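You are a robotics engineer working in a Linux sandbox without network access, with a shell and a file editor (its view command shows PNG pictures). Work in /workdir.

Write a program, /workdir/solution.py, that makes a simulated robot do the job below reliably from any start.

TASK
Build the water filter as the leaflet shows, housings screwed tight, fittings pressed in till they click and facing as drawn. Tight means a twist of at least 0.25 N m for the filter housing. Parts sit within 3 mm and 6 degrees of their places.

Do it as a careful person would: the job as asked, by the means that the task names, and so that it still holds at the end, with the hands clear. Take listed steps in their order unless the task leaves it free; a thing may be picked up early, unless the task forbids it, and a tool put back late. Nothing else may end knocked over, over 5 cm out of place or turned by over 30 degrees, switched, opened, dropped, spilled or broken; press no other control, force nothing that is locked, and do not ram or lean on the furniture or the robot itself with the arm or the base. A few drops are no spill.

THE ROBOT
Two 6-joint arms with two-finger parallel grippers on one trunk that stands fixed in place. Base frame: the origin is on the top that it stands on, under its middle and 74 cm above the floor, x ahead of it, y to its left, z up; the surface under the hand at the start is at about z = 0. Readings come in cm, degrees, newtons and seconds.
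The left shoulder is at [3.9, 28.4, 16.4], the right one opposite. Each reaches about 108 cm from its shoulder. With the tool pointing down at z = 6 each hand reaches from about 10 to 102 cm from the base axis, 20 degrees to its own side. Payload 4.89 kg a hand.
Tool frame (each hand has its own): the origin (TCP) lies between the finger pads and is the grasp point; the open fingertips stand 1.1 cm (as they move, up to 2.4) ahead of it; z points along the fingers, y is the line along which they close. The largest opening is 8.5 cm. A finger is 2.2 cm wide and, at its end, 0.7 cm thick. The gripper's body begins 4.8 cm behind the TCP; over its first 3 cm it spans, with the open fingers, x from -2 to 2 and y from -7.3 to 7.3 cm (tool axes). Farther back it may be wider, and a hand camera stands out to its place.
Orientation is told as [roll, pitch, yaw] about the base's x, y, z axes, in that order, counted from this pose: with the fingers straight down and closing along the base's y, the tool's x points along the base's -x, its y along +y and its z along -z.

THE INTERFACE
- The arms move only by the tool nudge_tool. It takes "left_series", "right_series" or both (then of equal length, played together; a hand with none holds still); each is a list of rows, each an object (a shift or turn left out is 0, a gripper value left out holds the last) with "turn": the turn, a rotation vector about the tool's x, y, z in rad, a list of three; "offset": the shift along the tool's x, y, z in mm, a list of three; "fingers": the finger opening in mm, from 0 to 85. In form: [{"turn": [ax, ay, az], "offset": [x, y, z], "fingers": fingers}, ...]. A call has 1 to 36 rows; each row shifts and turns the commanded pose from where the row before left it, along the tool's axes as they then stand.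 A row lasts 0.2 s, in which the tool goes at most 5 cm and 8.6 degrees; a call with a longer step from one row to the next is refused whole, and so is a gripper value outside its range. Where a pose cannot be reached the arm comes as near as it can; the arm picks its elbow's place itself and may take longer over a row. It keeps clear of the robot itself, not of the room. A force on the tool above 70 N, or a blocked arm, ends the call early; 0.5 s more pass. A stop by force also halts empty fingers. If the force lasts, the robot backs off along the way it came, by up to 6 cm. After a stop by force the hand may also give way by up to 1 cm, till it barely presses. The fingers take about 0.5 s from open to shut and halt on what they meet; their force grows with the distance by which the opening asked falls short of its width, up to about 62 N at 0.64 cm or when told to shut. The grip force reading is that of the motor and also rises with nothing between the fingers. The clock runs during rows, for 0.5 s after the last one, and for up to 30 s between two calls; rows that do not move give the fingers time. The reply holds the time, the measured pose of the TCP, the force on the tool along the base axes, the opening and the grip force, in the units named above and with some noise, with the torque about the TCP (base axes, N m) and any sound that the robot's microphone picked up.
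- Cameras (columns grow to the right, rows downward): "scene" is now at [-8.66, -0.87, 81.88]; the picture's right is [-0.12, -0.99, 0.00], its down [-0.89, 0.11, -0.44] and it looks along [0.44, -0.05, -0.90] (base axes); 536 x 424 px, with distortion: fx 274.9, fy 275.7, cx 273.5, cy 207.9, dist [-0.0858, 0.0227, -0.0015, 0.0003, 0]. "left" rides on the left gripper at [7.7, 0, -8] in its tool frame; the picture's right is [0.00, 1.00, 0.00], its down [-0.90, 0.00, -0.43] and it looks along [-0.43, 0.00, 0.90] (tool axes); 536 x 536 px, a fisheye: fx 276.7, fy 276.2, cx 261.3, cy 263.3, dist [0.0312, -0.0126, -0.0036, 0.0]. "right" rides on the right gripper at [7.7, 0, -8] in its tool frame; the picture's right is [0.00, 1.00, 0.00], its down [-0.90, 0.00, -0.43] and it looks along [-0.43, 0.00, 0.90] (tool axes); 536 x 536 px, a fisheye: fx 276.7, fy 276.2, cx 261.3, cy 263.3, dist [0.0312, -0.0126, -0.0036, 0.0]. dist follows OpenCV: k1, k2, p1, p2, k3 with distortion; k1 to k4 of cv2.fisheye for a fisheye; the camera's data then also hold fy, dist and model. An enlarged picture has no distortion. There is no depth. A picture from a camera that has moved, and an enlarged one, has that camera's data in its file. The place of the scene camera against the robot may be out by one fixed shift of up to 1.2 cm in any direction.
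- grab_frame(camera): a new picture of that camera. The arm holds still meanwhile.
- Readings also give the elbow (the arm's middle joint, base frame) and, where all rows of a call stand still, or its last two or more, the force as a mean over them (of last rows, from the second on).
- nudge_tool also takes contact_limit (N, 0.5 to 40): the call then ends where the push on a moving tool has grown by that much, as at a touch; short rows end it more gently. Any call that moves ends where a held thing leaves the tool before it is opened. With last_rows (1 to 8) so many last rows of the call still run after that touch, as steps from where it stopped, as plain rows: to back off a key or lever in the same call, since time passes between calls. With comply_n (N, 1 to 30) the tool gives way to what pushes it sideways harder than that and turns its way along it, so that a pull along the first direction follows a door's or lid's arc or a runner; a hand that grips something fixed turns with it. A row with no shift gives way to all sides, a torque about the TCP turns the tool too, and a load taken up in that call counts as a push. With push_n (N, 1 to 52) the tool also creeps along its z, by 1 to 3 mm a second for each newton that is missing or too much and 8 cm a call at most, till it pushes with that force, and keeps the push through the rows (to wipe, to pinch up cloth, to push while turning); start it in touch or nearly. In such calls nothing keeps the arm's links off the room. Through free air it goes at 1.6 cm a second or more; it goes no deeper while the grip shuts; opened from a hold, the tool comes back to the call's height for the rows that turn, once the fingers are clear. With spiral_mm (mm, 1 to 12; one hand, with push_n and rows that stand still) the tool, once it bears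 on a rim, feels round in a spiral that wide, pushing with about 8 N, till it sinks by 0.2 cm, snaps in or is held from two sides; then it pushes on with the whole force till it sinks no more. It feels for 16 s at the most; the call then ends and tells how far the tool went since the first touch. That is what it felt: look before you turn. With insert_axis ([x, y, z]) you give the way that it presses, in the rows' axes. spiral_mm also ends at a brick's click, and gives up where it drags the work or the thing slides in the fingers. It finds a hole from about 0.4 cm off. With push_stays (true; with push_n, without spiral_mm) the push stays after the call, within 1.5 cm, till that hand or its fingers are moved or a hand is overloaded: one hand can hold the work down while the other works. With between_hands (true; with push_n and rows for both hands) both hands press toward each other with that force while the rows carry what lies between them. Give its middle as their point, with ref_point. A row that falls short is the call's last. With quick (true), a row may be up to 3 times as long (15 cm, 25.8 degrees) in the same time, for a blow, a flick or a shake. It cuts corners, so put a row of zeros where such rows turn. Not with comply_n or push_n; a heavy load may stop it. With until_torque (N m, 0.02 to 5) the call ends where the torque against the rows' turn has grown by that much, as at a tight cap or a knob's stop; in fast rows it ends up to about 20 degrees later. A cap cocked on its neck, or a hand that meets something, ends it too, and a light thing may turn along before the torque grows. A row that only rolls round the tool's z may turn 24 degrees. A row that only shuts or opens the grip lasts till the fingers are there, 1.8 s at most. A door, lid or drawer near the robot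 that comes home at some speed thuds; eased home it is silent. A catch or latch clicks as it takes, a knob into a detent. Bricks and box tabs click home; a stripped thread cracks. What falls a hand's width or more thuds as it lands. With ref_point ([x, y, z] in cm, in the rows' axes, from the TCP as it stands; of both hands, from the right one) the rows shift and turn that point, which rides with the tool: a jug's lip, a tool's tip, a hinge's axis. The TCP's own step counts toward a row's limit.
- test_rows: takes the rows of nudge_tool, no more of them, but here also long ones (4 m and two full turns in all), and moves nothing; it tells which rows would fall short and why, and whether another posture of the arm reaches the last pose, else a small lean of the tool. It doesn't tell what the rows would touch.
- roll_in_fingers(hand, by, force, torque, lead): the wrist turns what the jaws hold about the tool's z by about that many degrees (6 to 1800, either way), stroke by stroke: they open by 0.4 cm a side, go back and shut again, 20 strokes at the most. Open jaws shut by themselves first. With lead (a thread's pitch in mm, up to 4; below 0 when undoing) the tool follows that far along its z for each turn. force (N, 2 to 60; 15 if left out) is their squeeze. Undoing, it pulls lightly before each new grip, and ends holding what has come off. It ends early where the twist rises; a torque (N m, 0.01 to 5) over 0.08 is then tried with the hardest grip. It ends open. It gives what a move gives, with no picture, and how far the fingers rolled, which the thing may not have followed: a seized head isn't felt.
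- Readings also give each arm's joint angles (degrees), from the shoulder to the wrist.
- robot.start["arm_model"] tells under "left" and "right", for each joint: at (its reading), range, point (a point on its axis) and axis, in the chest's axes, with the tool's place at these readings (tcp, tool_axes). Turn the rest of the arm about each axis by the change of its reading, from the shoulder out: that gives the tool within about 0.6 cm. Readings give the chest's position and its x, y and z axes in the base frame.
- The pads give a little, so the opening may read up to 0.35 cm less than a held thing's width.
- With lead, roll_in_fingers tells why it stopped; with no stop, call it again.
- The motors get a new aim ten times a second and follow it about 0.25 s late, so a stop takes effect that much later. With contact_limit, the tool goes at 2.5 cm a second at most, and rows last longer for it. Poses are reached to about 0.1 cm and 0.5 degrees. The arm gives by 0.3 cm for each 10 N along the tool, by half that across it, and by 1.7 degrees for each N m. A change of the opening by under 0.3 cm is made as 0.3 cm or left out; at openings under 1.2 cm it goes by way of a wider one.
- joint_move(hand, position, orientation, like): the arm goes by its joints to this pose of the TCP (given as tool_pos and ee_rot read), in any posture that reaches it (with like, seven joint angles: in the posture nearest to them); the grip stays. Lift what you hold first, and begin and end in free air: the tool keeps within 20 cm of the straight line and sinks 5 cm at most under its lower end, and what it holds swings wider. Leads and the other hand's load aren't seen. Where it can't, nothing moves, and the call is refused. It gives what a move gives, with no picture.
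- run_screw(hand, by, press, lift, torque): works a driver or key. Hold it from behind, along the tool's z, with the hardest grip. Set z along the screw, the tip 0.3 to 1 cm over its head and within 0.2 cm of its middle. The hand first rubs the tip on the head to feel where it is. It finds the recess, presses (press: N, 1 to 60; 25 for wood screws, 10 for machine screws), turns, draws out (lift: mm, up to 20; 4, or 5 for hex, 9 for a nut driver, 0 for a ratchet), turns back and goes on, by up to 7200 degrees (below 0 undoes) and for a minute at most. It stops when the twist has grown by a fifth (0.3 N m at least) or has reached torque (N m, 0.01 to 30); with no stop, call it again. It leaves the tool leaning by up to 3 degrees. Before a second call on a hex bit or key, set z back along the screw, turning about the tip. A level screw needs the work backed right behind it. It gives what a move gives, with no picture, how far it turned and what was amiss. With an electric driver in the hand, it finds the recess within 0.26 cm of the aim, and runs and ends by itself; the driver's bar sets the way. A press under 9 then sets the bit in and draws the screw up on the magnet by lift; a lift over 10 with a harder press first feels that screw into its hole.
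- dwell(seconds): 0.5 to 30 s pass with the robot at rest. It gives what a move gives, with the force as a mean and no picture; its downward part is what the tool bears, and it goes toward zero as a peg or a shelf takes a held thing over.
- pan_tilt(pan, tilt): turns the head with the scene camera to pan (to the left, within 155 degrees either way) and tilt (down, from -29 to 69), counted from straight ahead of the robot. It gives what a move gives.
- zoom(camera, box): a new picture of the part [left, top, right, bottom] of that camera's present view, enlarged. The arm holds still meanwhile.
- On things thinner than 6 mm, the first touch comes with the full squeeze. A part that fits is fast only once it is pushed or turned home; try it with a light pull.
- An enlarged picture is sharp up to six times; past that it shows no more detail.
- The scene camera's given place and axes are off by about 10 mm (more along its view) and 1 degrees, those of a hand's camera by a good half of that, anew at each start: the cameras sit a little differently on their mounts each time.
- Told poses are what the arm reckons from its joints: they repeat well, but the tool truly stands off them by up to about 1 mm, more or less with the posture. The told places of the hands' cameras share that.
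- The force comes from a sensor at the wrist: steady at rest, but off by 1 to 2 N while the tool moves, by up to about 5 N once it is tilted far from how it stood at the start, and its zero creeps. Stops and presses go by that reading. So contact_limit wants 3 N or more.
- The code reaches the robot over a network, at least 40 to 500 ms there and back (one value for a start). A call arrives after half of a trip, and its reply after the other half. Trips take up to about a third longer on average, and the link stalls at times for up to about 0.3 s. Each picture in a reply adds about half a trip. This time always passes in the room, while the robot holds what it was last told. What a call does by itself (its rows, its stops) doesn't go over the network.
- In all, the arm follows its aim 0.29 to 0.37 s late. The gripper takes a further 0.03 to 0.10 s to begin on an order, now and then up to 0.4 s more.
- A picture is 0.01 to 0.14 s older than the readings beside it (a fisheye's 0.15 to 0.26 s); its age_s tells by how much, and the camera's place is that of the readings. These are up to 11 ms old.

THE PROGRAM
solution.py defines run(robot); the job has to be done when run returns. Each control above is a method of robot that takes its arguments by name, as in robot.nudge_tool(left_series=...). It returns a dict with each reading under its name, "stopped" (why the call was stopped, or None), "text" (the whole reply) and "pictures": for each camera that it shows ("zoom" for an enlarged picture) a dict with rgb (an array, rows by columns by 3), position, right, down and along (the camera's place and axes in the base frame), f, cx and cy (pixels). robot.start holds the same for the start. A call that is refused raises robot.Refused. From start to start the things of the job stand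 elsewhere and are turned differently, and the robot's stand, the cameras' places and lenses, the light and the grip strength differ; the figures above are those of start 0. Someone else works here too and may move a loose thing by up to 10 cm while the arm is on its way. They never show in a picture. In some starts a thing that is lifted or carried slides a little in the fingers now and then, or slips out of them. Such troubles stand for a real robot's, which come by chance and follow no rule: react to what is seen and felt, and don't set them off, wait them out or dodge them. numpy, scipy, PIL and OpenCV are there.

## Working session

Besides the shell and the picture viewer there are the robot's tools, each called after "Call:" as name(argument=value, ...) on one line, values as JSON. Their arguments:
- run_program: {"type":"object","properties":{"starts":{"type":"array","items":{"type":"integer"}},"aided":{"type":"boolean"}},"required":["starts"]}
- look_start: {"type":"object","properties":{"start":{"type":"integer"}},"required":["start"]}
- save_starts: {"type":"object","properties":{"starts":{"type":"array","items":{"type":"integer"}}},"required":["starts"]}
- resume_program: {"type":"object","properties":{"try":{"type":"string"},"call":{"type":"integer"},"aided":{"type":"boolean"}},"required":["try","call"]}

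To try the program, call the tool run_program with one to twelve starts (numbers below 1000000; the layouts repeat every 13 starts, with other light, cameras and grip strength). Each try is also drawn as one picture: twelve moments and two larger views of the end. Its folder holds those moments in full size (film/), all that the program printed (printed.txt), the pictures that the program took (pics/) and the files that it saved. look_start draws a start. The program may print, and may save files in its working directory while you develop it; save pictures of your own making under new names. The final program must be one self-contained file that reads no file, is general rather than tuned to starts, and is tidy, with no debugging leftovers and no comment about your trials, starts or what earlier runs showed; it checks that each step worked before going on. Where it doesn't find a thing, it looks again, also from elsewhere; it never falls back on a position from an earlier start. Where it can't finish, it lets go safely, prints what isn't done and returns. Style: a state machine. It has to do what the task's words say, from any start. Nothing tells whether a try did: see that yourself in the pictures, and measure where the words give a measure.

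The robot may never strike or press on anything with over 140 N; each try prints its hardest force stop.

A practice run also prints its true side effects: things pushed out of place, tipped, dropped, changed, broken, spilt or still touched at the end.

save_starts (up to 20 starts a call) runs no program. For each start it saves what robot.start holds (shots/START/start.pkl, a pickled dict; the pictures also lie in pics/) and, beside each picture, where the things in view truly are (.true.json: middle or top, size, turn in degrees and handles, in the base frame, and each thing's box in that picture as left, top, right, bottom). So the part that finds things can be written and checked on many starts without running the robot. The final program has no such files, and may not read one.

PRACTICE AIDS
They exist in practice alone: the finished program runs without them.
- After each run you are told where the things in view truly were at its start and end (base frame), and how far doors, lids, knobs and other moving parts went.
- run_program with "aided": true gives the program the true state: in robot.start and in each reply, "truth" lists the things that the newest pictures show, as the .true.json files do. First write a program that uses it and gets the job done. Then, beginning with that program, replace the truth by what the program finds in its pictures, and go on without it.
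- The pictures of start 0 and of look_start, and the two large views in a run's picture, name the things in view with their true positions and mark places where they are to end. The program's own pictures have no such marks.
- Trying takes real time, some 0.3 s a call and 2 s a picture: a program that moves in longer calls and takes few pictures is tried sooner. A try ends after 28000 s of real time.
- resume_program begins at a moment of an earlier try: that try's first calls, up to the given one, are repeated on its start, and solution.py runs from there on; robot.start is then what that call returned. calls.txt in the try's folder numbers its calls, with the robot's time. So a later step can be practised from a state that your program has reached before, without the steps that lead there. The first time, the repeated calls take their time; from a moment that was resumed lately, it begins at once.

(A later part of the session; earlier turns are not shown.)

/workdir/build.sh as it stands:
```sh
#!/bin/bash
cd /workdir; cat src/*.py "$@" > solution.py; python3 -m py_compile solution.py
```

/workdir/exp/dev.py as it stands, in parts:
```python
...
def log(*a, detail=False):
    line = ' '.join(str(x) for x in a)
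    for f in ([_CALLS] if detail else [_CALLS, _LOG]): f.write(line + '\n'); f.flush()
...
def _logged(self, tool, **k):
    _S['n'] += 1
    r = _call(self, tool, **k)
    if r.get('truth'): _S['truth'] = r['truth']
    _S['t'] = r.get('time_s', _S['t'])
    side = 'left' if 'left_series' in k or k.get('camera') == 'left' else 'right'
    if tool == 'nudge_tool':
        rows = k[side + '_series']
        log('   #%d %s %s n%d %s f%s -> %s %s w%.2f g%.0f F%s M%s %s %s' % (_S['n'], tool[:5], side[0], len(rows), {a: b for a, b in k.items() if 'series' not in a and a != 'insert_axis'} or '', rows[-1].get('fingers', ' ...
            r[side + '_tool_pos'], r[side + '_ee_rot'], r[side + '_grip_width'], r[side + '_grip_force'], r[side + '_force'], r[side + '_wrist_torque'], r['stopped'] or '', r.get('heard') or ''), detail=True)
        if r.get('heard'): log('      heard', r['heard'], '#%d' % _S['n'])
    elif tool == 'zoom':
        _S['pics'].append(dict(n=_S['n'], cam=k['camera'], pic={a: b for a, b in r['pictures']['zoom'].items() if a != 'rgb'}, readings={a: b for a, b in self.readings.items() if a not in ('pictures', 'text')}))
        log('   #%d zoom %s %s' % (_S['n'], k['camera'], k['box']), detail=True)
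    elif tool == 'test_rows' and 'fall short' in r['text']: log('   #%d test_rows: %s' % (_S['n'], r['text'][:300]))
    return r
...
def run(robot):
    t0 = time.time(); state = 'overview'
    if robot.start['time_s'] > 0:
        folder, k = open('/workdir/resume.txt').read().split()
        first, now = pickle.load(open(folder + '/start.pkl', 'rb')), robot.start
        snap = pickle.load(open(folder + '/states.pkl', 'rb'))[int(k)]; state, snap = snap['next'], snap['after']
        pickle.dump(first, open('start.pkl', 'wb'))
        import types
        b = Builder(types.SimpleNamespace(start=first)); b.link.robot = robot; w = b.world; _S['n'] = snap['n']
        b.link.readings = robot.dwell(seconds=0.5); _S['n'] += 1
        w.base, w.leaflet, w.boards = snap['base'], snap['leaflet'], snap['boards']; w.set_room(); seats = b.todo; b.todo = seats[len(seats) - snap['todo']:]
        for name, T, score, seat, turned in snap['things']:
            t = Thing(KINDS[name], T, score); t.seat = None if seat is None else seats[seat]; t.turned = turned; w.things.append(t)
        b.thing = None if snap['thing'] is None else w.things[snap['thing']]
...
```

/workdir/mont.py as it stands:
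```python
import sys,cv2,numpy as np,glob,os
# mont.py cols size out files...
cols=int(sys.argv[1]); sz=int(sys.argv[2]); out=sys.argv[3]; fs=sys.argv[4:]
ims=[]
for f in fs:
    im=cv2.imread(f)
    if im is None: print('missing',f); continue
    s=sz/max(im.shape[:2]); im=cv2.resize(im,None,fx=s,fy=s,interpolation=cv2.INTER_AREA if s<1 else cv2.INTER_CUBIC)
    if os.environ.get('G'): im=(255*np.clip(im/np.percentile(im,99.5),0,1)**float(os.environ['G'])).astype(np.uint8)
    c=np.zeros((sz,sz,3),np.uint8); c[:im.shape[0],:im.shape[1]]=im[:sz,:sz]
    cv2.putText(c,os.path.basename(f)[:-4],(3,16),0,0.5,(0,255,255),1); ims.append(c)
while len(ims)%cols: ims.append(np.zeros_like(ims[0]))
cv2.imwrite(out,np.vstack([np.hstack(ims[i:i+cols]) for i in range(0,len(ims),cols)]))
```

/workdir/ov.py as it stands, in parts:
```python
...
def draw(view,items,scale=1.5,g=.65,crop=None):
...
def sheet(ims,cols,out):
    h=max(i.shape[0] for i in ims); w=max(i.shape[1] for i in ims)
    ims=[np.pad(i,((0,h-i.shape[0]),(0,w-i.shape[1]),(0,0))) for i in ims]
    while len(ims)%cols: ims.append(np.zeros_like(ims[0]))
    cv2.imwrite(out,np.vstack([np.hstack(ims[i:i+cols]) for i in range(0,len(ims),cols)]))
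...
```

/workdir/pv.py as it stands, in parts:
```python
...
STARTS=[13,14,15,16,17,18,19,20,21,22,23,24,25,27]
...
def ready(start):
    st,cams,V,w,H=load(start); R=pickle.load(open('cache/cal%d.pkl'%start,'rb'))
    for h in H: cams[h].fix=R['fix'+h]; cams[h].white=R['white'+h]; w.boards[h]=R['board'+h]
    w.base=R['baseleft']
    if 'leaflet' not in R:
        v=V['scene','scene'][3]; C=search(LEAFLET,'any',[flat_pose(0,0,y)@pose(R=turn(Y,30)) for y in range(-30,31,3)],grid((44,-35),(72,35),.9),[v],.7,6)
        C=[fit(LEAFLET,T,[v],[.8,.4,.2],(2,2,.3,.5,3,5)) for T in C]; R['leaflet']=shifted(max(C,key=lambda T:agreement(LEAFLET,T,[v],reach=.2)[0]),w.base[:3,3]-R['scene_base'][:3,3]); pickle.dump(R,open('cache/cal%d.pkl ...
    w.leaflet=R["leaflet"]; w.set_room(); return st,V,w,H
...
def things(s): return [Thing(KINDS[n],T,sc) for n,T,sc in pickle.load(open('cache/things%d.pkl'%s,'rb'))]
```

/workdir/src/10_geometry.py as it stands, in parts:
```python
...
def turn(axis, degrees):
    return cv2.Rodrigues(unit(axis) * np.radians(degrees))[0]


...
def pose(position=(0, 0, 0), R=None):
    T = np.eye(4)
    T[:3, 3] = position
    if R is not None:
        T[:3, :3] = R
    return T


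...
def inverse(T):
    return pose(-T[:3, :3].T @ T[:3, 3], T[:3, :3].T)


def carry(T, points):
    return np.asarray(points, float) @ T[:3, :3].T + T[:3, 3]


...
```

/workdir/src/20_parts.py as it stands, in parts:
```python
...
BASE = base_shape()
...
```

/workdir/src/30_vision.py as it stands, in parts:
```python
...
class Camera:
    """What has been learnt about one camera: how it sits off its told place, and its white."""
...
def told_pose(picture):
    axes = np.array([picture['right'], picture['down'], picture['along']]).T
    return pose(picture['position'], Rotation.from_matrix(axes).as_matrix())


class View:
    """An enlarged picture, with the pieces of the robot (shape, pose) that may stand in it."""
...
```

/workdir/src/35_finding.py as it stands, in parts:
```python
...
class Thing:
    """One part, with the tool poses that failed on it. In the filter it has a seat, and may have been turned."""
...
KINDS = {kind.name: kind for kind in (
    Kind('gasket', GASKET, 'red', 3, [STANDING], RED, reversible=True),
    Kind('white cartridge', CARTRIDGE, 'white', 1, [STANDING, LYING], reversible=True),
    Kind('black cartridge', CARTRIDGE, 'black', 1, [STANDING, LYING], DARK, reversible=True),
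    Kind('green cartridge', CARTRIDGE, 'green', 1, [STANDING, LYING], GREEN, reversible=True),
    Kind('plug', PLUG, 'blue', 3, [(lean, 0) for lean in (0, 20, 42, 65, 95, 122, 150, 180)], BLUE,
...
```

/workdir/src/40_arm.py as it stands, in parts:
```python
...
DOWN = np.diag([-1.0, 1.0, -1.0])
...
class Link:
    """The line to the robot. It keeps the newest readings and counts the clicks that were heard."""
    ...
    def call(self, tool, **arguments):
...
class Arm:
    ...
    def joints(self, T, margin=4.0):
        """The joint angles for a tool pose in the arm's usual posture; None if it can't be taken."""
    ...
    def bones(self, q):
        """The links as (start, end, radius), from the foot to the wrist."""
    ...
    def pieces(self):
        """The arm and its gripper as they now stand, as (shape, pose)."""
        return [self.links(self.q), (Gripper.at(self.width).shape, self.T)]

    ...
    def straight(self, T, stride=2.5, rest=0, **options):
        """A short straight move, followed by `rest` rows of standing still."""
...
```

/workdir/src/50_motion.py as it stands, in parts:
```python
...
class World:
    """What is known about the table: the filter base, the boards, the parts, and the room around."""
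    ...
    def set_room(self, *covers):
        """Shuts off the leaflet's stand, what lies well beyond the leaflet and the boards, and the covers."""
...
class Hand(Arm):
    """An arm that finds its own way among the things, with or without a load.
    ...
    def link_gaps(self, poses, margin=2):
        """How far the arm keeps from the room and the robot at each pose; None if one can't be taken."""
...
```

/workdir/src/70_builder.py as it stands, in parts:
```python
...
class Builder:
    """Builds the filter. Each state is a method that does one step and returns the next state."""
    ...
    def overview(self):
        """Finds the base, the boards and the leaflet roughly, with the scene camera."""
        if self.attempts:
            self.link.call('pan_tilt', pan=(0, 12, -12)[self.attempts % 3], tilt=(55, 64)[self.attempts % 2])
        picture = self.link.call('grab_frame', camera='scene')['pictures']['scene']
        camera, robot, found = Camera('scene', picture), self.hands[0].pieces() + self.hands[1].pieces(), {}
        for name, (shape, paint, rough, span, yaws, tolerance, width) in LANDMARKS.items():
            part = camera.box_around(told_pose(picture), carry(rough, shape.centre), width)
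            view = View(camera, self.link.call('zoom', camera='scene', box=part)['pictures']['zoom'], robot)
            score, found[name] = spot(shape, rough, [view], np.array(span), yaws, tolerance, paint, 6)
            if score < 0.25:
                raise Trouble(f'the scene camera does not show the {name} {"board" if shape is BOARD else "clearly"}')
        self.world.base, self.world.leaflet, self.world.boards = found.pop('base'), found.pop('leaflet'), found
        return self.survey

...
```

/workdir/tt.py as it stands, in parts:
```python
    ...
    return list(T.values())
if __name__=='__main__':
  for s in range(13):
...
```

```bash
cd /workdir && grep -n -B12 -A3 TROUBLE runs/024_start0/detail.txt | cut -c1-250; grep -B14 -A3 TROUBLE runs/024_start3/detail.txt | cut -c1-250
```

```text
92-[7] pick #81 t202 real347 gasket at the white dot
93-      first_move gasket n5 1.95 left w0.72 gcost0.00 lean0 open2.3 -> gasket at the white dot lean0 
94-   #82 nudge l n1  f23.200000000000003 -> [30.6, 28.59, 16.81] [27.9, -7.4, 4.3] w2.31 g0 F[-0.2, 0.8, -0.1] M[-0.06, -0.06, -0.1]  
95-   #84 nudge l n2  f -> [30.0, 33.22, 12.52] [15.6, -2.9, 0.8] w2.31 g0 F[-0.9, 0.5, -0.2] M[-0.03, -0.17, -0.09]  
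96-   #85 nudge l n4 {'contact_limit': 12} f -> [29.19, 38.69, 7.41] [0.3, 0.1, 0.1] w2.31 g0 F[-0.8, -0.5, 0.6] M[0.07, -0.13, 0.0]  
97-   #86 zoom left [133, 185, 328, 379]
98-      fit in pick moved [-0.02  0.    0.  ] [-0. -0. -0.] agree 0.81 vis 0.77 0.81 | true [29.2, 36.3, 2.1] t0 y-90.0 err [ 0.05  0.1  -0.05]
99-   #87 nudge l n2  f -> [29.31, 38.8, 7.42] [-0.2, 0.1, 0.2] w2.31 g0 F[-0.5, -0.6, 0.0] M[0.08, -0.09, 0.0]  
100-   #88 nudge l n2  f -> [29.22, 38.73, 7.31] [-0.1, 0.1, -0.4] w2.31 g0 F[-0.3, -0.1, 0.0] M[0.01, -0.04, 0.01]  
101-   #89 nudge l n2  f -> [29.2, 38.72, 7.3] [0.3, -0.5, 0.2] w2.31 g0 F[-0.5, -0.3, 0.4] M[0.05, -0.07, 0.01]  
102-   #90 nudge l n7 {'contact_limit': 6} f -> [29.25, 38.72, 4.53] [0.3, -0.5, 0.1] w2.31 g0 F[-0.2, 0.1, 0.2] M[-0.02, -0.03, 0.0]  
103-   #91 nudge l n1  f0.0 -> [29.27, 38.75, 4.71] [0.4, -0.5, 0.1] w0.00 g51 F[-1.0, 0.4, 5.1] M[0.01, -0.07, -0.02]  
104:  !!! TROUBLE the fingers did not shut on the part as planned
105-[8] recover #91 t220 real361 gasket at the white dot
106-   #92 nudge l n3  f -> [29.27, 38.74, 4.71] [0.3, -0.5, 0.1] w0.00 g52 F[-0.9, 0.3, 4.9] M[-0.03, -0.05, -0.01]  
107-   #93 nudge l n1  f7.0 -> [29.27, 38.74, 4.73] [0.3, -0.5, 0.2] w0.59 g0 F[-0.4, -0.2, 0.4] M[0.02, -0.06, 0.0]  
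--
332-[37] inspect #258 t471 real612 gasket at the green dot
333-   #259 zoom left [119, 122, 425, 428]
334-   #261 nudge l n5  f -> [26.41, -0.08, 19.03] [-0.1, 11.9, 0.0] w4.79 g0 F[-0.8, 0.2, -0.2] M[-0.03, -0.1, 0.03]  
335-   #262 zoom left [165, 90, 374, 299]
336-      follow_base True 0.87 [28.52 -2.93 -0.01] t0.0 y160 | true [28.4, -3.1] y160.0 
337-      seen 0.84 [20.52 -0.14  3.32] t0.8 y160 off [ 0.   -0.08  0.13] | true [20.4, -0.2, 3.5] t0 y-95.0 err [0.11 0.06 0.07]
338-[38] accept #262 t474 real616 gasket at the green dot
339-[39] choose #262 t474 real616 white cartridge at the white dot
340-[40] locate #262 t474 real616 white cartridge at the white dot
341-   #264 nudge l n11  f -> [50.42, 31.44, 20.81] [0.0, 12.1, 0.1] w4.79 g0 F[-0.9, -0.1, -0.1] M[-0.01, -0.12, 0.01]  
342-   #265 zoom left [154, 81, 384, 311]
343-   #267 nudge l n7  f -> [44.56, 34.68, 20.95] [-11.6, -9.5, -3.6] w4.79 g0 F[-0.2, -0.5, 0.0] M[0.08, -0.02, 0.05] stopped in row 5 (left hand): the arm was blocked; the commanded pose is now the measured one 
344:  !!! TROUBLE the move ended early: stopped in row 5 (left hand): the arm was blocked; the commanded pose is now the measured one
345-[41] recover #267 t482 real622 white cartridge at the white dot
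346-   #268 nudge l n3  f -> [44.58, 34.69, 20.93] [-11.5, -9.4, -3.7] w4.79 g0 F[-0.3, -0.5, 0.3] M[0.09, -0.03, 0.05]  
347-   #269 nudge l n1  f54.900000000000006 -> [44.58, 34.68, 20.93] [-11.5, -9.4, -3.6] w5.48 g0 F[-0.3, -0.7, -0.1] M[0.09, -0.04, 0.05]  
--
447-   #341 nudge l n5  f -> [28.61, -3.09, 14.92] [0.0, 0.9, -4.7] w3.99 g0 F[-0.5, -0.1, -0.2] M[-0.01, -0.08, 0.0]  
448-      release at [28.48 -3.02  3.44] t0.3 y-5 height 0.22 
449-[56] inspect #341 t597 real734 black cartridge at the black dot
450-   #342 zoom left [117, 108, 430, 421]
451-   #344 nudge l n14  f -> [37.18, 1.28, 21.07] [14.0, 23.9, 50.6] w3.99 g0 F[-1.4, 0.1, -0.4] M[-0.06, -0.12, 0.08]  
452-   #345 zoom left [155, 80, 384, 309]
453-      follow_base True 0.88 [28.51 -2.97 -0.01] t0.0 y160 | true [28.4, -3.1] y160.0 
454-      seen 0.65 [28.31 -2.89  3.25] t1.8 y160 off [-0.2   0.08  0.06] | true [28.5, -3.1, 7.5] t0 y177.0 err [-0.08  0.14 -0.01]
455-[57] accept #345 t602 real739 black cartridge at the black dot
456-[58] choose #345 t602 real739 green cartridge at the green dot
457-[59] locate #345 t602 real739 green cartridge at the green dot
458-   #347 nudge l n18  f -> [35.52, 36.9, 20.71] [0.2, 10.7, 126.2] w3.99 g0 F[-0.5, 0.1, 0.1] M[-0.02, -0.08, 0.04] stopped in row 16 (left hand): the arm was blocked (forearm on something outside); the commanded pose is now the measured one 
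459:  !!! TROUBLE the move ended early: stopped in row 16 (left hand): the arm was blocked (forearm on something outside); the commanded pose is now the measured one
460-[60] recover #347 t608 real743 green cartridge at the green dot
461-   #348 nudge l n3  f -> [35.52, 36.9, 20.71] [0.2, 10.7, 126.2] w3.99 g0 F[-0.6, 0.1, 0.1] M[-0.02, -0.1, 0.05]  
462-   #349 nudge l n1  f46.900000000000006 -> [35.52, 36.9, 20.71] [0.2, 10.7, 126.2] w4.69 g0 F[-0.5, 0.1, 0.2] M[-0.02, -0.09, 0.04]  
463-   #350 nudge l n5  f -> [35.09, 37.45, 24.61] [0.2, 10.7, 126.2] w4.69 g0 F[-0.4, -0.6, 0.0] M[0.06, -0.08, 0.02]  
464-[61] choose #350 t612 real746 green cartridge at the green dot
465-[62] locate #350 t612 real746 green cartridge at the green dot
466-   #352 nudge l n4  f -> [35.21, 36.76, 24.13] [0.1, 10.7, 127.5] w4.69 g0 F[-0.4, -0.1, 0.1] M[-0.01, -0.05, 0.04] stopped in row 2 (left hand): the arm was blocked; the commanded pose is now the measured one 
467:  !!! TROUBLE the move ended early: stopped in row 2 (left hand): the arm was blocked; the commanded pose is now the measured one
468-STOP
469-END todo 12 troubles 4 t615 real748
[51] pick #306 t456 real537 green cartridge at the green dot
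      first_move green cartridge n2 2.47 left w3.30 gcost0.00 lean45 open4.9 -> green cartridge at the green dot lean45 
   #307 nudge l n1  f49.0 -> [53.16, 34.83, 13.31] [-33.3, 24.4, -104.3] w4.92 g0 F[-1.2, -0.2, 0.8] M[-0.07, -0.17, -0.09]  
   #309 nudge l n11  f -> [50.2, 36.24, 9.81] [33.0, 24.6, -8.9] w4.92 g0 F[-0.2, 0.1, 0.1] M[-0.06, -0.03, -0.04]  
   #310 nudge l n16 {'contact_limit': 12} f -> [46.34, 38.1, 5.39] [-0.3, -45.0, 90.7] w4.92 g0 F[0.1, 0.7, 1.0] M[-0.22, 0.02, 0.0]  
   #311 zoom left [168, 198, 366, 397]
      fit in pick moved [-0.09  0.09  0.01] [-0.   0.  -0.2] agree 0.85 vis 0.93 0.85 | true [46.2, 44.9, 1.7] t90 y0.0 err [ 0.01 -0.04  0.03]
   #312 nudge l n2  f -> [46.21, 38.21, 5.48] [-0.3, -44.9, 90.7] w4.92 g0 F[0.1, 0.5, 1.1] M[-0.21, 0.02, -0.01]  
   #313 nudge l n2  f -> [46.2, 38.29, 5.44] [0.4, -44.4, 89.7] w4.92 g0 F[0.3, 0.5, 0.6] M[-0.15, 0.03, 0.01]  
   #314 nudge l n2  f -> [46.32, 38.19, 5.47] [-0.2, -45.0, 90.2] w4.92 g0 F[0.1, 1.0, 0.8] M[-0.22, 0.02, -0.02]  
   #315 nudge l n8 {'contact_limit': 6} f -> [46.28, 40.79, 2.85] [-0.2, -44.9, 90.2] w4.92 g0 F[-0.2, 0.3, 1.3] M[-0.21, -0.01, -0.04]  
   #316 nudge l n1  f27.5 -> [46.29, 40.78, 2.86] [-0.3, -44.9, 90.2] w3.29 g37 F[-0.4, 0.1, 1.5] M[-0.25, -0.01, -0.04]  
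   #317 nudge l n5  f -> [46.24, 40.79, 6.01] [-0.3, -44.9, 90.2] w2.63 g0 F[0.1, 2.0, 1.0] M[-0.34, 0.03, -0.01] stopped in row 5 (left hand): the held thing left the tool; the commanded pose is now the measured one 
   #318 zoom left [158, 223, 378, 442]
  !!! TROUBLE the part has slipped out
[52] recover #318 t476 real553 green cartridge at the green dot
   #319 nudge l n3  f -> [46.25, 40.8, 6.03] [-0.3, -44.9, 90.2] w2.63 g0 F[0.1, 1.6, 0.9] M[-0.3, 0.02, -0.01]  
   #320 nudge l n1  f39.900000000000006 -> [46.25, 40.79, 6.03] [-0.3, -44.9, 90.2] w4.03 g0 F[0.2, 1.9, 0.8] M[-0.31, 0.03, -0.01]  
```

View /workdir/runs/024_start0/film.png

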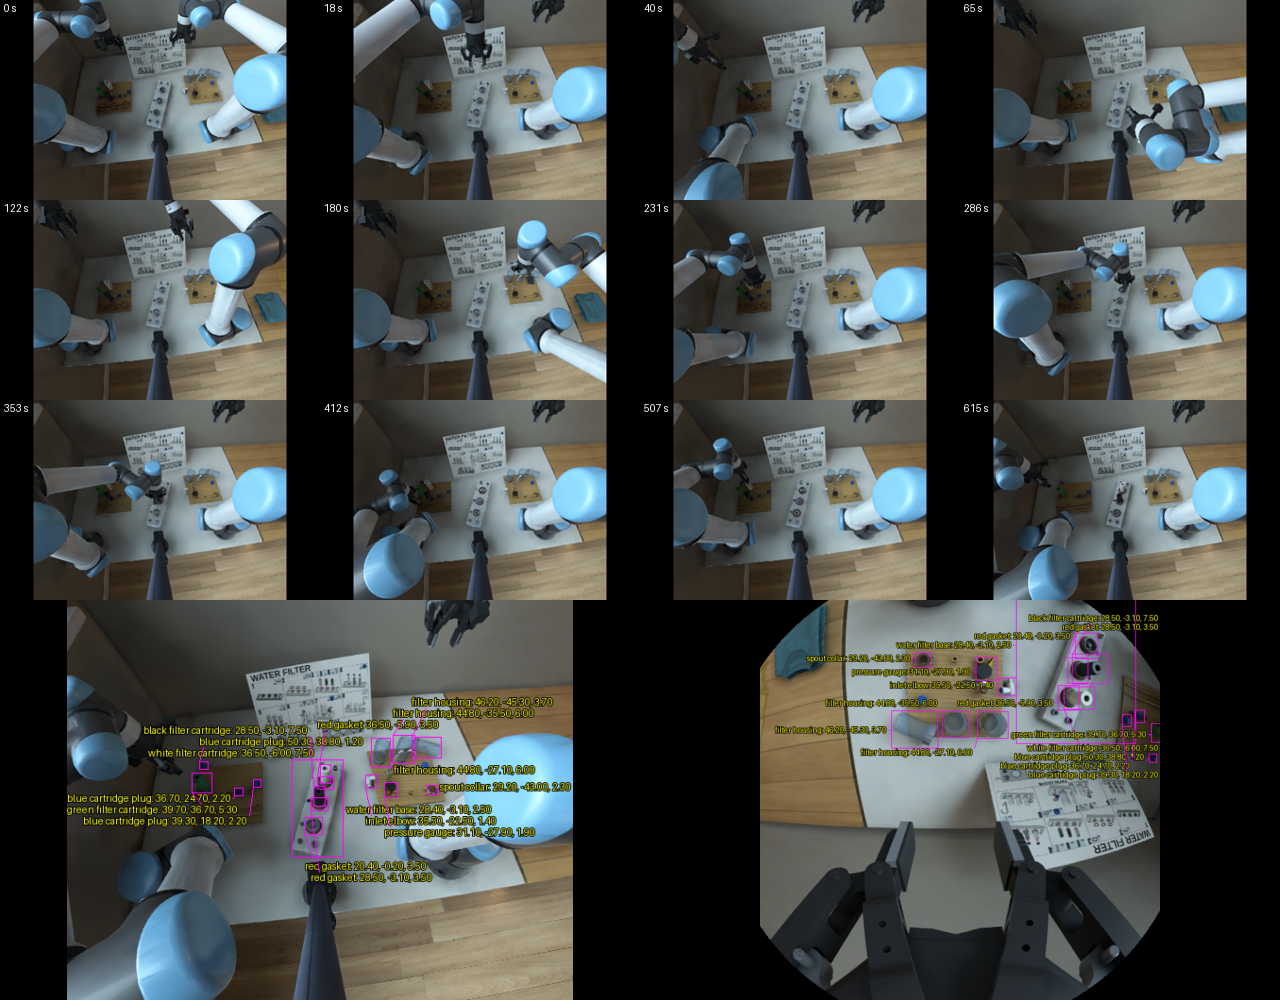

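```bash
cd /workdir && cat > dbg.py <<'E'
# offline: rebuild views and world of a state of a run
from ov import *
import types
def load(run):
    if not os.path.isdir(run): run=sorted(glob.glob('runs/*%s'%run))[-1]
    st=pickle.load(open(run+'/start.pkl','rb')); S=pickle.load(open(run+'/states.pkl','rb')); return run,st,S
def state(run,k,when='after'):
    run,st,S=load(run); b=Builder(types.SimpleNamespace(start=st,Refused=KeyError)); w=b.world; snap=S[k][when]; seats=b.todo; b.todo=seats[len(seats)-snap['todo']:]
    w.base,w.leaflet,w.boards=snap['base'],snap['leaflet'],snap['boards']
    if w.boards: w.set_room()
    for name,T,score,seat,turned in snap['things']:
        t=Thing(KINDS[name],T,score); t.seat=None if seat is None else seats[seat]; t.turned=turned; w.things.append(t)
    b.thing=None if snap['thing'] is None else w.things[snap['thing']]
    H={h.side:h for h in b.hands}; b.hand=H[snap['hand']]; V=[]
    for h in b.hands: h.camera.fix,h.camera.white=S[k]['after']['cams'][h.side]
    for p in S[k]['pics']:
        b.link.readings=p['readings']; f=run+'/pics/%03d_zoom.png'%p['n']
        cam=H[p['cam']].camera if p['cam'] in H else Camera('scene',st['pictures']['scene'])
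        v=View(cam,dict(p['pic'],rgb=cv2.imread(f)[...,::-1].copy()),b.hands[0].pieces()+b.hands[1].pieces()); v.n=p['n']; v.truth=p['readings'].get('truth')
        if p['cam'] in H: v.tool=H[p['cam']].T; v.w=H[p['cam']].width
        V.append(v)
    for h in b.hands: h.aim=h.T
    return b,V
if __name__=='__main__':
    ims=[]
    for a in sys.argv[2:]:
        b,V=state(sys.argv[1],int(a))
        for v in V:
            im=draw(v,[] if os.environ.get('RAW') else [t.body+((0,0,255) if t is b.thing else (0,255,255),) for t in b.world.things]+[(BASE,b.world.base,(0,255,0))],float(os.environ.get('S',.9)))
            cv2.putText(im,'[%s] #%d'%(a,v.n),(3,16),0,.5,(255,255,0),1); ims.append(im)
    sheet(ims,min(len(ims),int(os.environ.get('C',3))),'v/a.png')
E
cat > t16.py <<'E'
from dbg import *
b,V=state('024_start0',40); h=b.hands[0]
for p,r in (([44.56, 34.68, 20.95],[-11.6, -9.5, -3.6]),([35.52, 36.9, 20.71],[0.2, 10.7, 126.2]),([35.21, 36.76, 24.13],[0.1, 10.7, 127.5])):
    T=pose(p,Rotation.from_euler('xyz',r,True).as_matrix()@DOWN); q=h.joints(T); print(q)
    for a,c,r in h.bones(q): print('   ',a,c,r)
    print(h.link_gaps([T]))
print(b.world.boards['left'][:3,3],b.world.room[1][0].boxes)
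E
python3 t16.py; grep -n "^34[5-9]\|^26[6-8]" runs/024_start0/calls.txt
```

```text
266:266 480.0 s test_rows
267:267 481.8 s nudge_tool
268:268 483.4 s nudge_tool
345:345 601.8 s zoom
346:346 602.7 s test_rows
347:347 607.5 s nudge_tool
348:348 609.0 s nudge_tool
349:349 610.4 s nudge_tool[ WARN:0@0.237] global loadsave.cpp:275 findDecoder imread_('runs/024_start0/pics/265_zoom.png'): can't open/read file: check file path/integrity
Traceback (most recent call last):
  File "/workdir/t16.py", line 2, in <module>
    b,V=state('024_start0',40); h=b.hands[0]
        ~~~~~^^^^^^^^^^^^^^^^^
  File "/workdir/dbg.py", line 19, in state
    v=View(cam,dict(p['pic'],rgb=cv2.imread(f)[...,::-1].copy()),b.hands[0].pieces()+b.hands[1].pieces()); v.n=p['n']; v.truth=p['readings'].get('truth')
                                 ~~~~~~~~~~~~~^^^^^^^^^^
TypeError: 'NoneType' object is not subscriptable
```

```bash
cd /workdir && ls runs/024_start0/film; G=0.6 python3 mont.py 2 700 v/a.png runs/024_start0/film/$(ls runs/024_start0/film | sed -n 12p) runs/024_start0/pics/000_left.png
```

```text
00_0s.png
01_18s.png
02_40s.png
03_65s.png
04_122s.png
05_180s.png
06_231s.png
07_286s.png
08_353s.png
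09_412s.png
10_507s.png
11_615s.png
```

View /workdir/v/a.png

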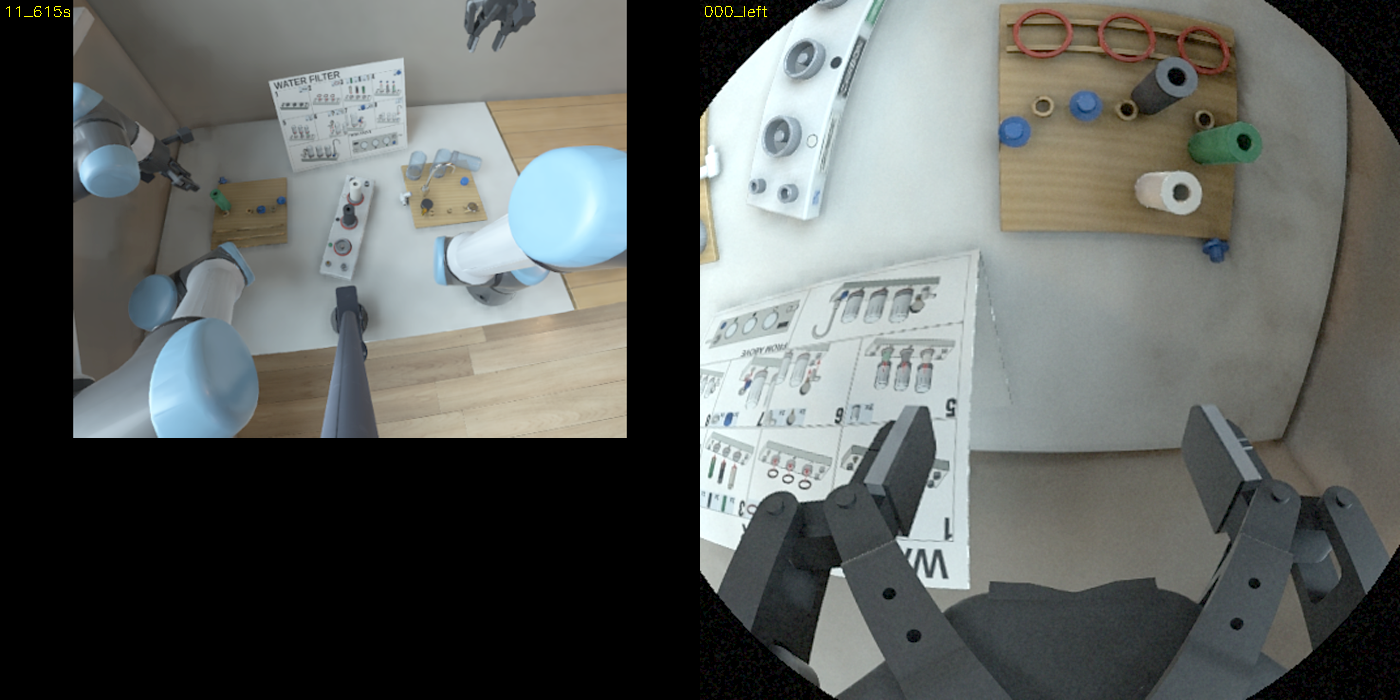

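```bash
cd /workdir && ls runs/024_start0/pics | grep png | wc -l; ls runs/024_start0/pics | tail -3; sed -i "s/b,V=state('024_start0',40)/b,V=state('024_start0',39)/" t16.py; python3 t16.py; cat > t17.py <<'E'
from pv import *
ims=[]
for s in STARTS[:13]:
    st,V,w,H=ready(s); im=st['pictures']['scene']['rgb'][...,::-1]; im=(255*np.clip(im/np.percentile(im,99),0,1)**.55).astype(np.uint8).copy()
    L=st['pictures']['scene']; T=told_pose(L)
    def proj(P):
        c=carry(inverse(T),P); return cv2.projectPoints(c,np.zeros(3),np.zeros(3),np.array([[L['f'],0,L['cx']],[0,L['fy'],L['cy']],[0,0,1.]]),np.array(L['dist'],float))[0][:,0]
    for y,col in((56,(0,0,255)),(66,(0,255,0)),(-66,(0,255,0))):
        for u in proj(np.array([(x,y,0) for x in range(10,80,3)],float)): cv2.circle(im,tuple(u.astype(int)),1,col,-1)
    cv2.putText(im,'%d by %.0f'%(s%13,w.boards['left'][1,3]),(200,416),0,.6,(0,255,255),2); ims.append(cv2.resize(im,None,fx=.85,fy=.85))
sheet(ims,4,'v/a.png')
E
python3 t17.py
```

```text
86
382_zoom.png
385_zoom.json
385_zoom.png
[-18.832 -20.188 129.114 113.227  75.666 -22.86 ]
    [ 5.98 42.01  0.  ] [ 5.98 42.01 16.4 ] 7.0
    [ 5.98 42.01 16.4 ] [10.434 28.949 16.4  ] 7.0
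    [10.434 28.949 16.4  ] [-3.453 24.213 56.288] 6.0
    [-3.453 24.213 56.288] [-7.683 36.614 56.288] 6.5
    [-7.683 36.614 56.288] [27.419 48.583 43.583] 4.6
    [27.419 48.583 43.583] [31.52  36.567 43.583] 4.6
    [30.104 36.084 43.47 ] [40.958 39.788 44.333] 4.6
[2.817]
[-26.697 -36.435 135.807 100.954  79.414  99.628]
    [ 5.98 42.01  0.  ] [ 5.98 42.01 16.4 ] 7.0
    [ 5.98 42.01 16.4 ] [12.179 29.682 16.4  ] 7.0
    [12.179 29.682 16.4  ] [-10.375  18.338  50.59 ] 6.0
    [-10.375  18.338  50.59 ] [-16.263  30.044  50.59 ] 6.5
    [-16.263  30.044  50.59 ] [18.296 47.421 44.217] 4.6
    [18.296 47.421 44.217] [24.002 36.079 44.217] 4.6
    [22.663 35.405 44.175] [32.932 40.572 44.494] 4.6
[3.979]
[-26.673 -38.006 131.398  95.321  79.472 100.993]
    [ 5.98 42.01  0.  ] [ 5.98 42.01 16.4 ] 7.0
    [ 5.98 42.01 16.4 ] [12.174 29.679 16.4  ] 7.0
    [12.174 29.679 16.4  ] [-11.215  17.929  49.885] 6.0
    [-11.215  17.929  49.885] [-17.097  29.637  49.885] 6.5
    [-17.097  29.637  49.885] [17.874 47.202 47.576] 4.6
    [17.874 47.202 47.576] [23.576 35.858 47.576] 4.6
    [22.236 35.185 47.526] [32.506 40.346 47.914] 4.6
[4.]
[37.168 28.546 -0.001] [[ -50.      56.       0.     100.     120.     150.   ]
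 [ -50.    -120.       0.     100.     -80.557  150.   ]
 [  71.868 -120.       0.     120.     120.     150.   ]]
```

View /workdir/v/a.png

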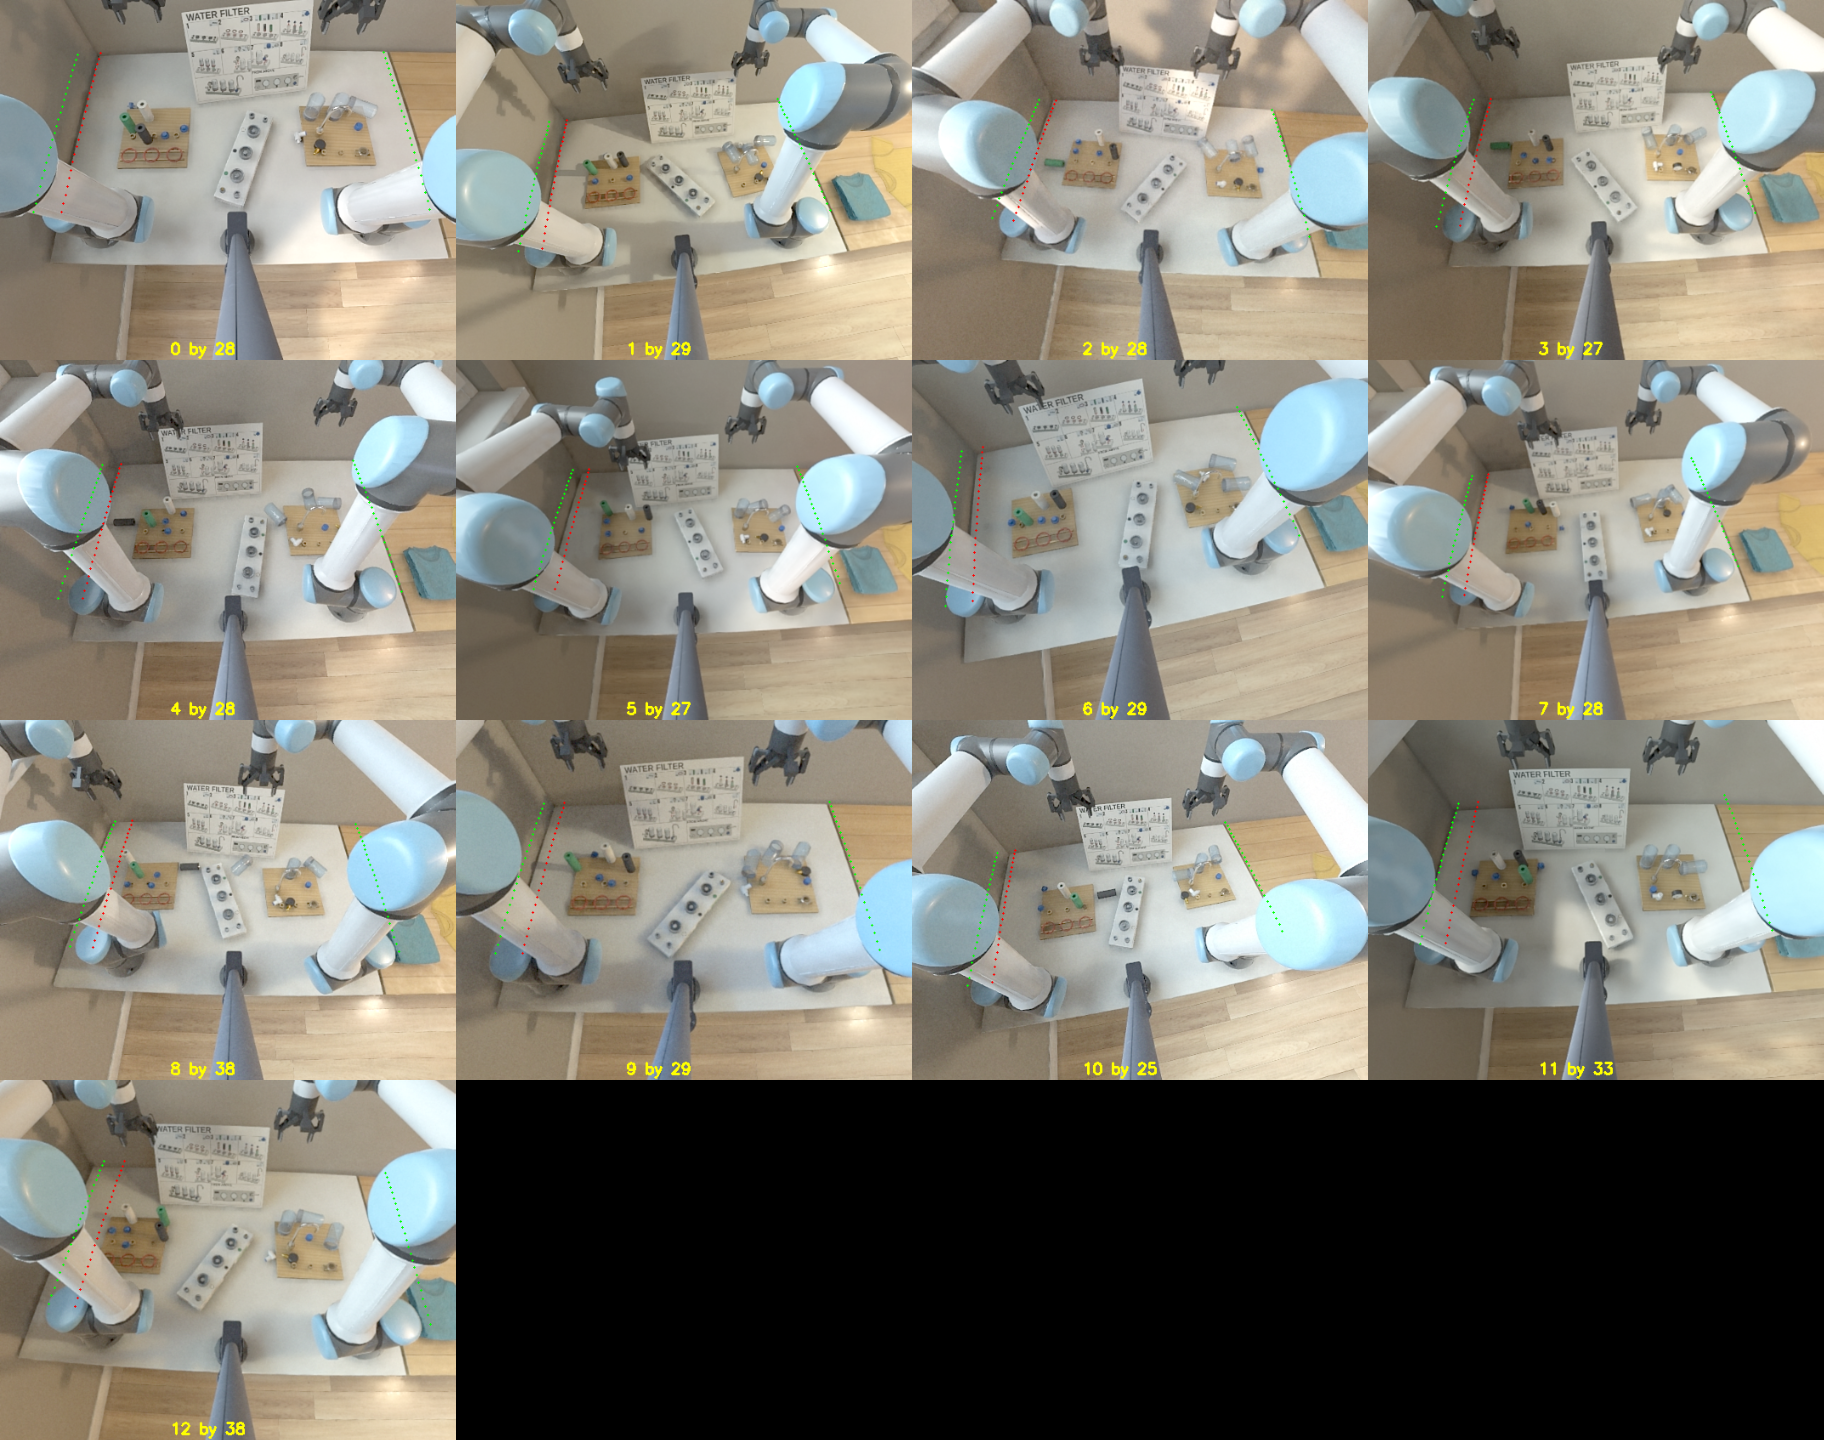

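```bash
cd /workdir && cat > exp/e16.py <<'E'
import pickle
def run(robot):
    w=World(); link=Link(robot); H={h:Hand(link,h,w) for h in('left','right')}; a=H['left']; out=[]
    for pan,t in((45,25),(75,30),(-60,30)):
        link.call('pan_tilt',pan=pan,tilt=t); out.append(link.call('grab_frame',camera='scene')['pictures']['scene'])
    a.straight(pose((45,18,42),DOWN),4)
    for p,R in(((45,18,42),turn(Z,-90)@turn(Y,-65)@turn(Z,0)),):
        pass
    a.straight(pose((45,18,42),turn(Z,-90)@DOWN),4)
    for p in((45,24,48),(45,24,36),(32,24,55)):
        a.straight(pose(p,turn(X,60)@turn(Z,-90)@DOWN),4,rest=2); out.append(link.call('grab_frame',camera='left')['pictures']['left'])
        out.append(link.call('grab_frame',camera='scene')['pictures']['scene'])
    pickle.dump(out,open('log.pkl','wb'))
E
./build.sh exp/e16.py
```

```text
(no output)
```

Call:
run_program(starts=[0,8], aided=true)

```text
start 0: the program ran to its end; ended at 24 s after 17 calls; force stops 0; side effects: none; picture: runs/025_start0/film.png
truly, at the start (base frame, cm): water filter base middle [28.4, -3.1, 2.5], turned 160.0 degrees; red gasket middle [29.2, 36.3, 2.1], turned -90.0 degrees; white filter cartridge middle [44.5, 31.3, 5.3], turned 170.0 degrees; blue cartridge plug middle [50.1, 38.8, 1.4], turned 22.0 degrees; red gasket middle [29.2, 28.5, 2.1], turned -90.0 degrees; black filter cartridge middle [35.3, 30.7, 5.3], turned -177.0 degrees; blue cartridge plug middle [36.7, 24.6, 2.2], turned -139.0 degrees; red gasket middle [29.2, 20.7, 2.1], turned -90.0 degrees; green filter cartridge middle [39.7, 36.6, 5.3], turned 101.0 degrees; blue cartridge plug middle [39.3, 18.1, 2.2], turned -30.0 degrees; spout collar middle [29.2, -43.0, 2.3], turned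 -90.0 degrees; filter housing middle [44.8, -27.1, 6.0], turned -90.0 degrees; filter housing middle [44.8, -35.5, 6.0], turned -90.0 degrees; filter housing middle [46.2, -45.3, 3.7], turned 91.0 degrees; inlet elbow middle [35.5, -22.5, 1.4], turned 94.0 degrees; pressure gauge middle [31.1, -27.9, 1.9], turned 57.0 degrees
truly, at the end (base frame, cm): water filter base middle [28.4, -3.1, 2.5], turned 160.0 degrees; red gasket middle [29.2, 36.3, 2.1], turned -90.0 degrees; white filter cartridge middle [44.5, 31.3, 5.3], turned 170.0 degrees; blue cartridge plug middle [50.1, 38.8, 1.4], turned 22.0 degrees; red gasket middle [29.2, 28.5, 2.1], turned -90.0 degrees; black filter cartridge middle [35.3, 30.7, 5.3], turned -177.0 degrees; blue cartridge plug middle [36.7, 24.6, 2.2], turned -139.0 degrees; red gasket middle [29.2, 20.7, 2.1], turned -90.0 degrees; green filter cartridge middle [39.7, 36.6, 5.3], turned 101.0 degrees; blue cartridge plug middle [39.3, 18.1, 2.2], turned -30.0 degrees; spout collar middle [29.2, -43.0, 2.3], turned -90.0 degrees; filter housing middle [44.8, -27.1, 6.0], turned -90.0 degrees; filter housing middle [44.8, -35.5, 6.0], turned -90.0 degrees; filter housing middle [46.2, -45.3, 3.7], turned 91.0 degrees; inlet elbow middle [35.5, -22.5, 1.4], turned 94.0 degrees; pressure gauge middle [31.1, -27.9, 1.9], turned 57.0 degrees

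start 8: the program ran to its end; ended at 22 s after 17 calls; force stops 0; side effects: none; picture: runs/025_start8/film.png
truly, at the start (base frame, cm): water filter base middle [31.3, 5.3, 2.5], turned 19.0 degrees; red gasket middle [29.9, 45.6, 2.1], turned -88.0 degrees; white filter cartridge middle [49.2, 48.5, 5.3], turned 2.0 degrees; blue cartridge plug middle [37.2, 47.7, 2.2], turned -133.0 degrees; red gasket middle [30.2, 37.9, 2.1], turned -88.0 degrees; black filter cartridge middle [47.4, 20.8, 1.7], turned 3.0 degrees; blue cartridge plug middle [36.9, 36.6, 2.2], turned -34.0 degrees; red gasket middle [30.6, 30.1, 2.1], turned -88.0 degrees; green filter cartridge middle [42.7, 43.2, 5.3], turned -169.0 degrees; blue cartridge plug middle [42.6, 35.2, 2.2], turned -84.0 degrees; spout collar middle [29.1, -33.0, 2.3], turned -87.0 degrees; filter housing middle [47.7, -2.7, 2.7], turned -132.0 degrees; filter housing middle [44.3, -24.6, 6.0], turned -87.0 degrees; filter housing middle [46.7, -36.2, 3.7], turned -96.0 degrees; inlet elbow middle [31.0, -17.3, 1.9], turned -64.0 degrees; pressure gauge middle [29.0, -22.8, 1.9], turned 68.0 degrees
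truly, at the end (base frame, cm): water filter base middle [31.3, 5.3, 2.5], turned 19.0 degrees; red gasket middle [29.9, 45.6, 2.1], turned -88.0 degrees; white filter cartridge middle [49.2, 48.5, 5.3], turned 2.0 degrees; blue cartridge plug middle [37.2, 47.7, 2.2], turned -133.0 degrees; red gasket middle [30.2, 37.9, 2.1], turned -88.0 degrees; black filter cartridge middle [47.4, 20.8, 1.7], turned 3.0 degrees; blue cartridge plug middle [36.9, 36.6, 2.2], turned -34.0 degrees; red gasket middle [30.6, 30.1, 2.1], turned -88.0 degrees; green filter cartridge middle [42.7, 43.2, 5.3], turned -169.0 degrees; blue cartridge plug middle [42.6, 35.2, 2.2], turned -84.0 degrees; spout collar middle [29.1, -33.0, 2.3], turned -87.0 degrees; filter housing middle [47.7, -2.7, 2.7], turned -132.0 degrees; filter housing middle [44.3, -24.6, 6.0], turned -87.0 degrees; filter housing middle [46.7, -36.2, 3.7], turned -96.0 degrees; inlet elbow middle [31.0, -17.3, 1.9], turned -64.0 degrees; pressure gauge middle [29.0, -22.8, 1.9], turned 68.0 degrees
```

```bash
cd /workdir && cat > t18.py <<'E'
from ov import *
ims=[]
for s in (0,8):
    P=pickle.load(open('runs/025_start%d/log.pkl'%s,'rb'))
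    for k in (0,1,2,3,5,7):
        L=P[k]; im=L['rgb'][...,::-1]; im=(255*np.clip(im/np.percentile(im,99),0,1)**.7).astype(np.uint8).copy(); cv2.putText(im,'%d:%d'%(s,k),(5,20),0,.6,(0,255,255),2); ims.append(im)
sheet(ims,3,'v/a.png')
E
python3 t18.py
```

```text
(no output)
```

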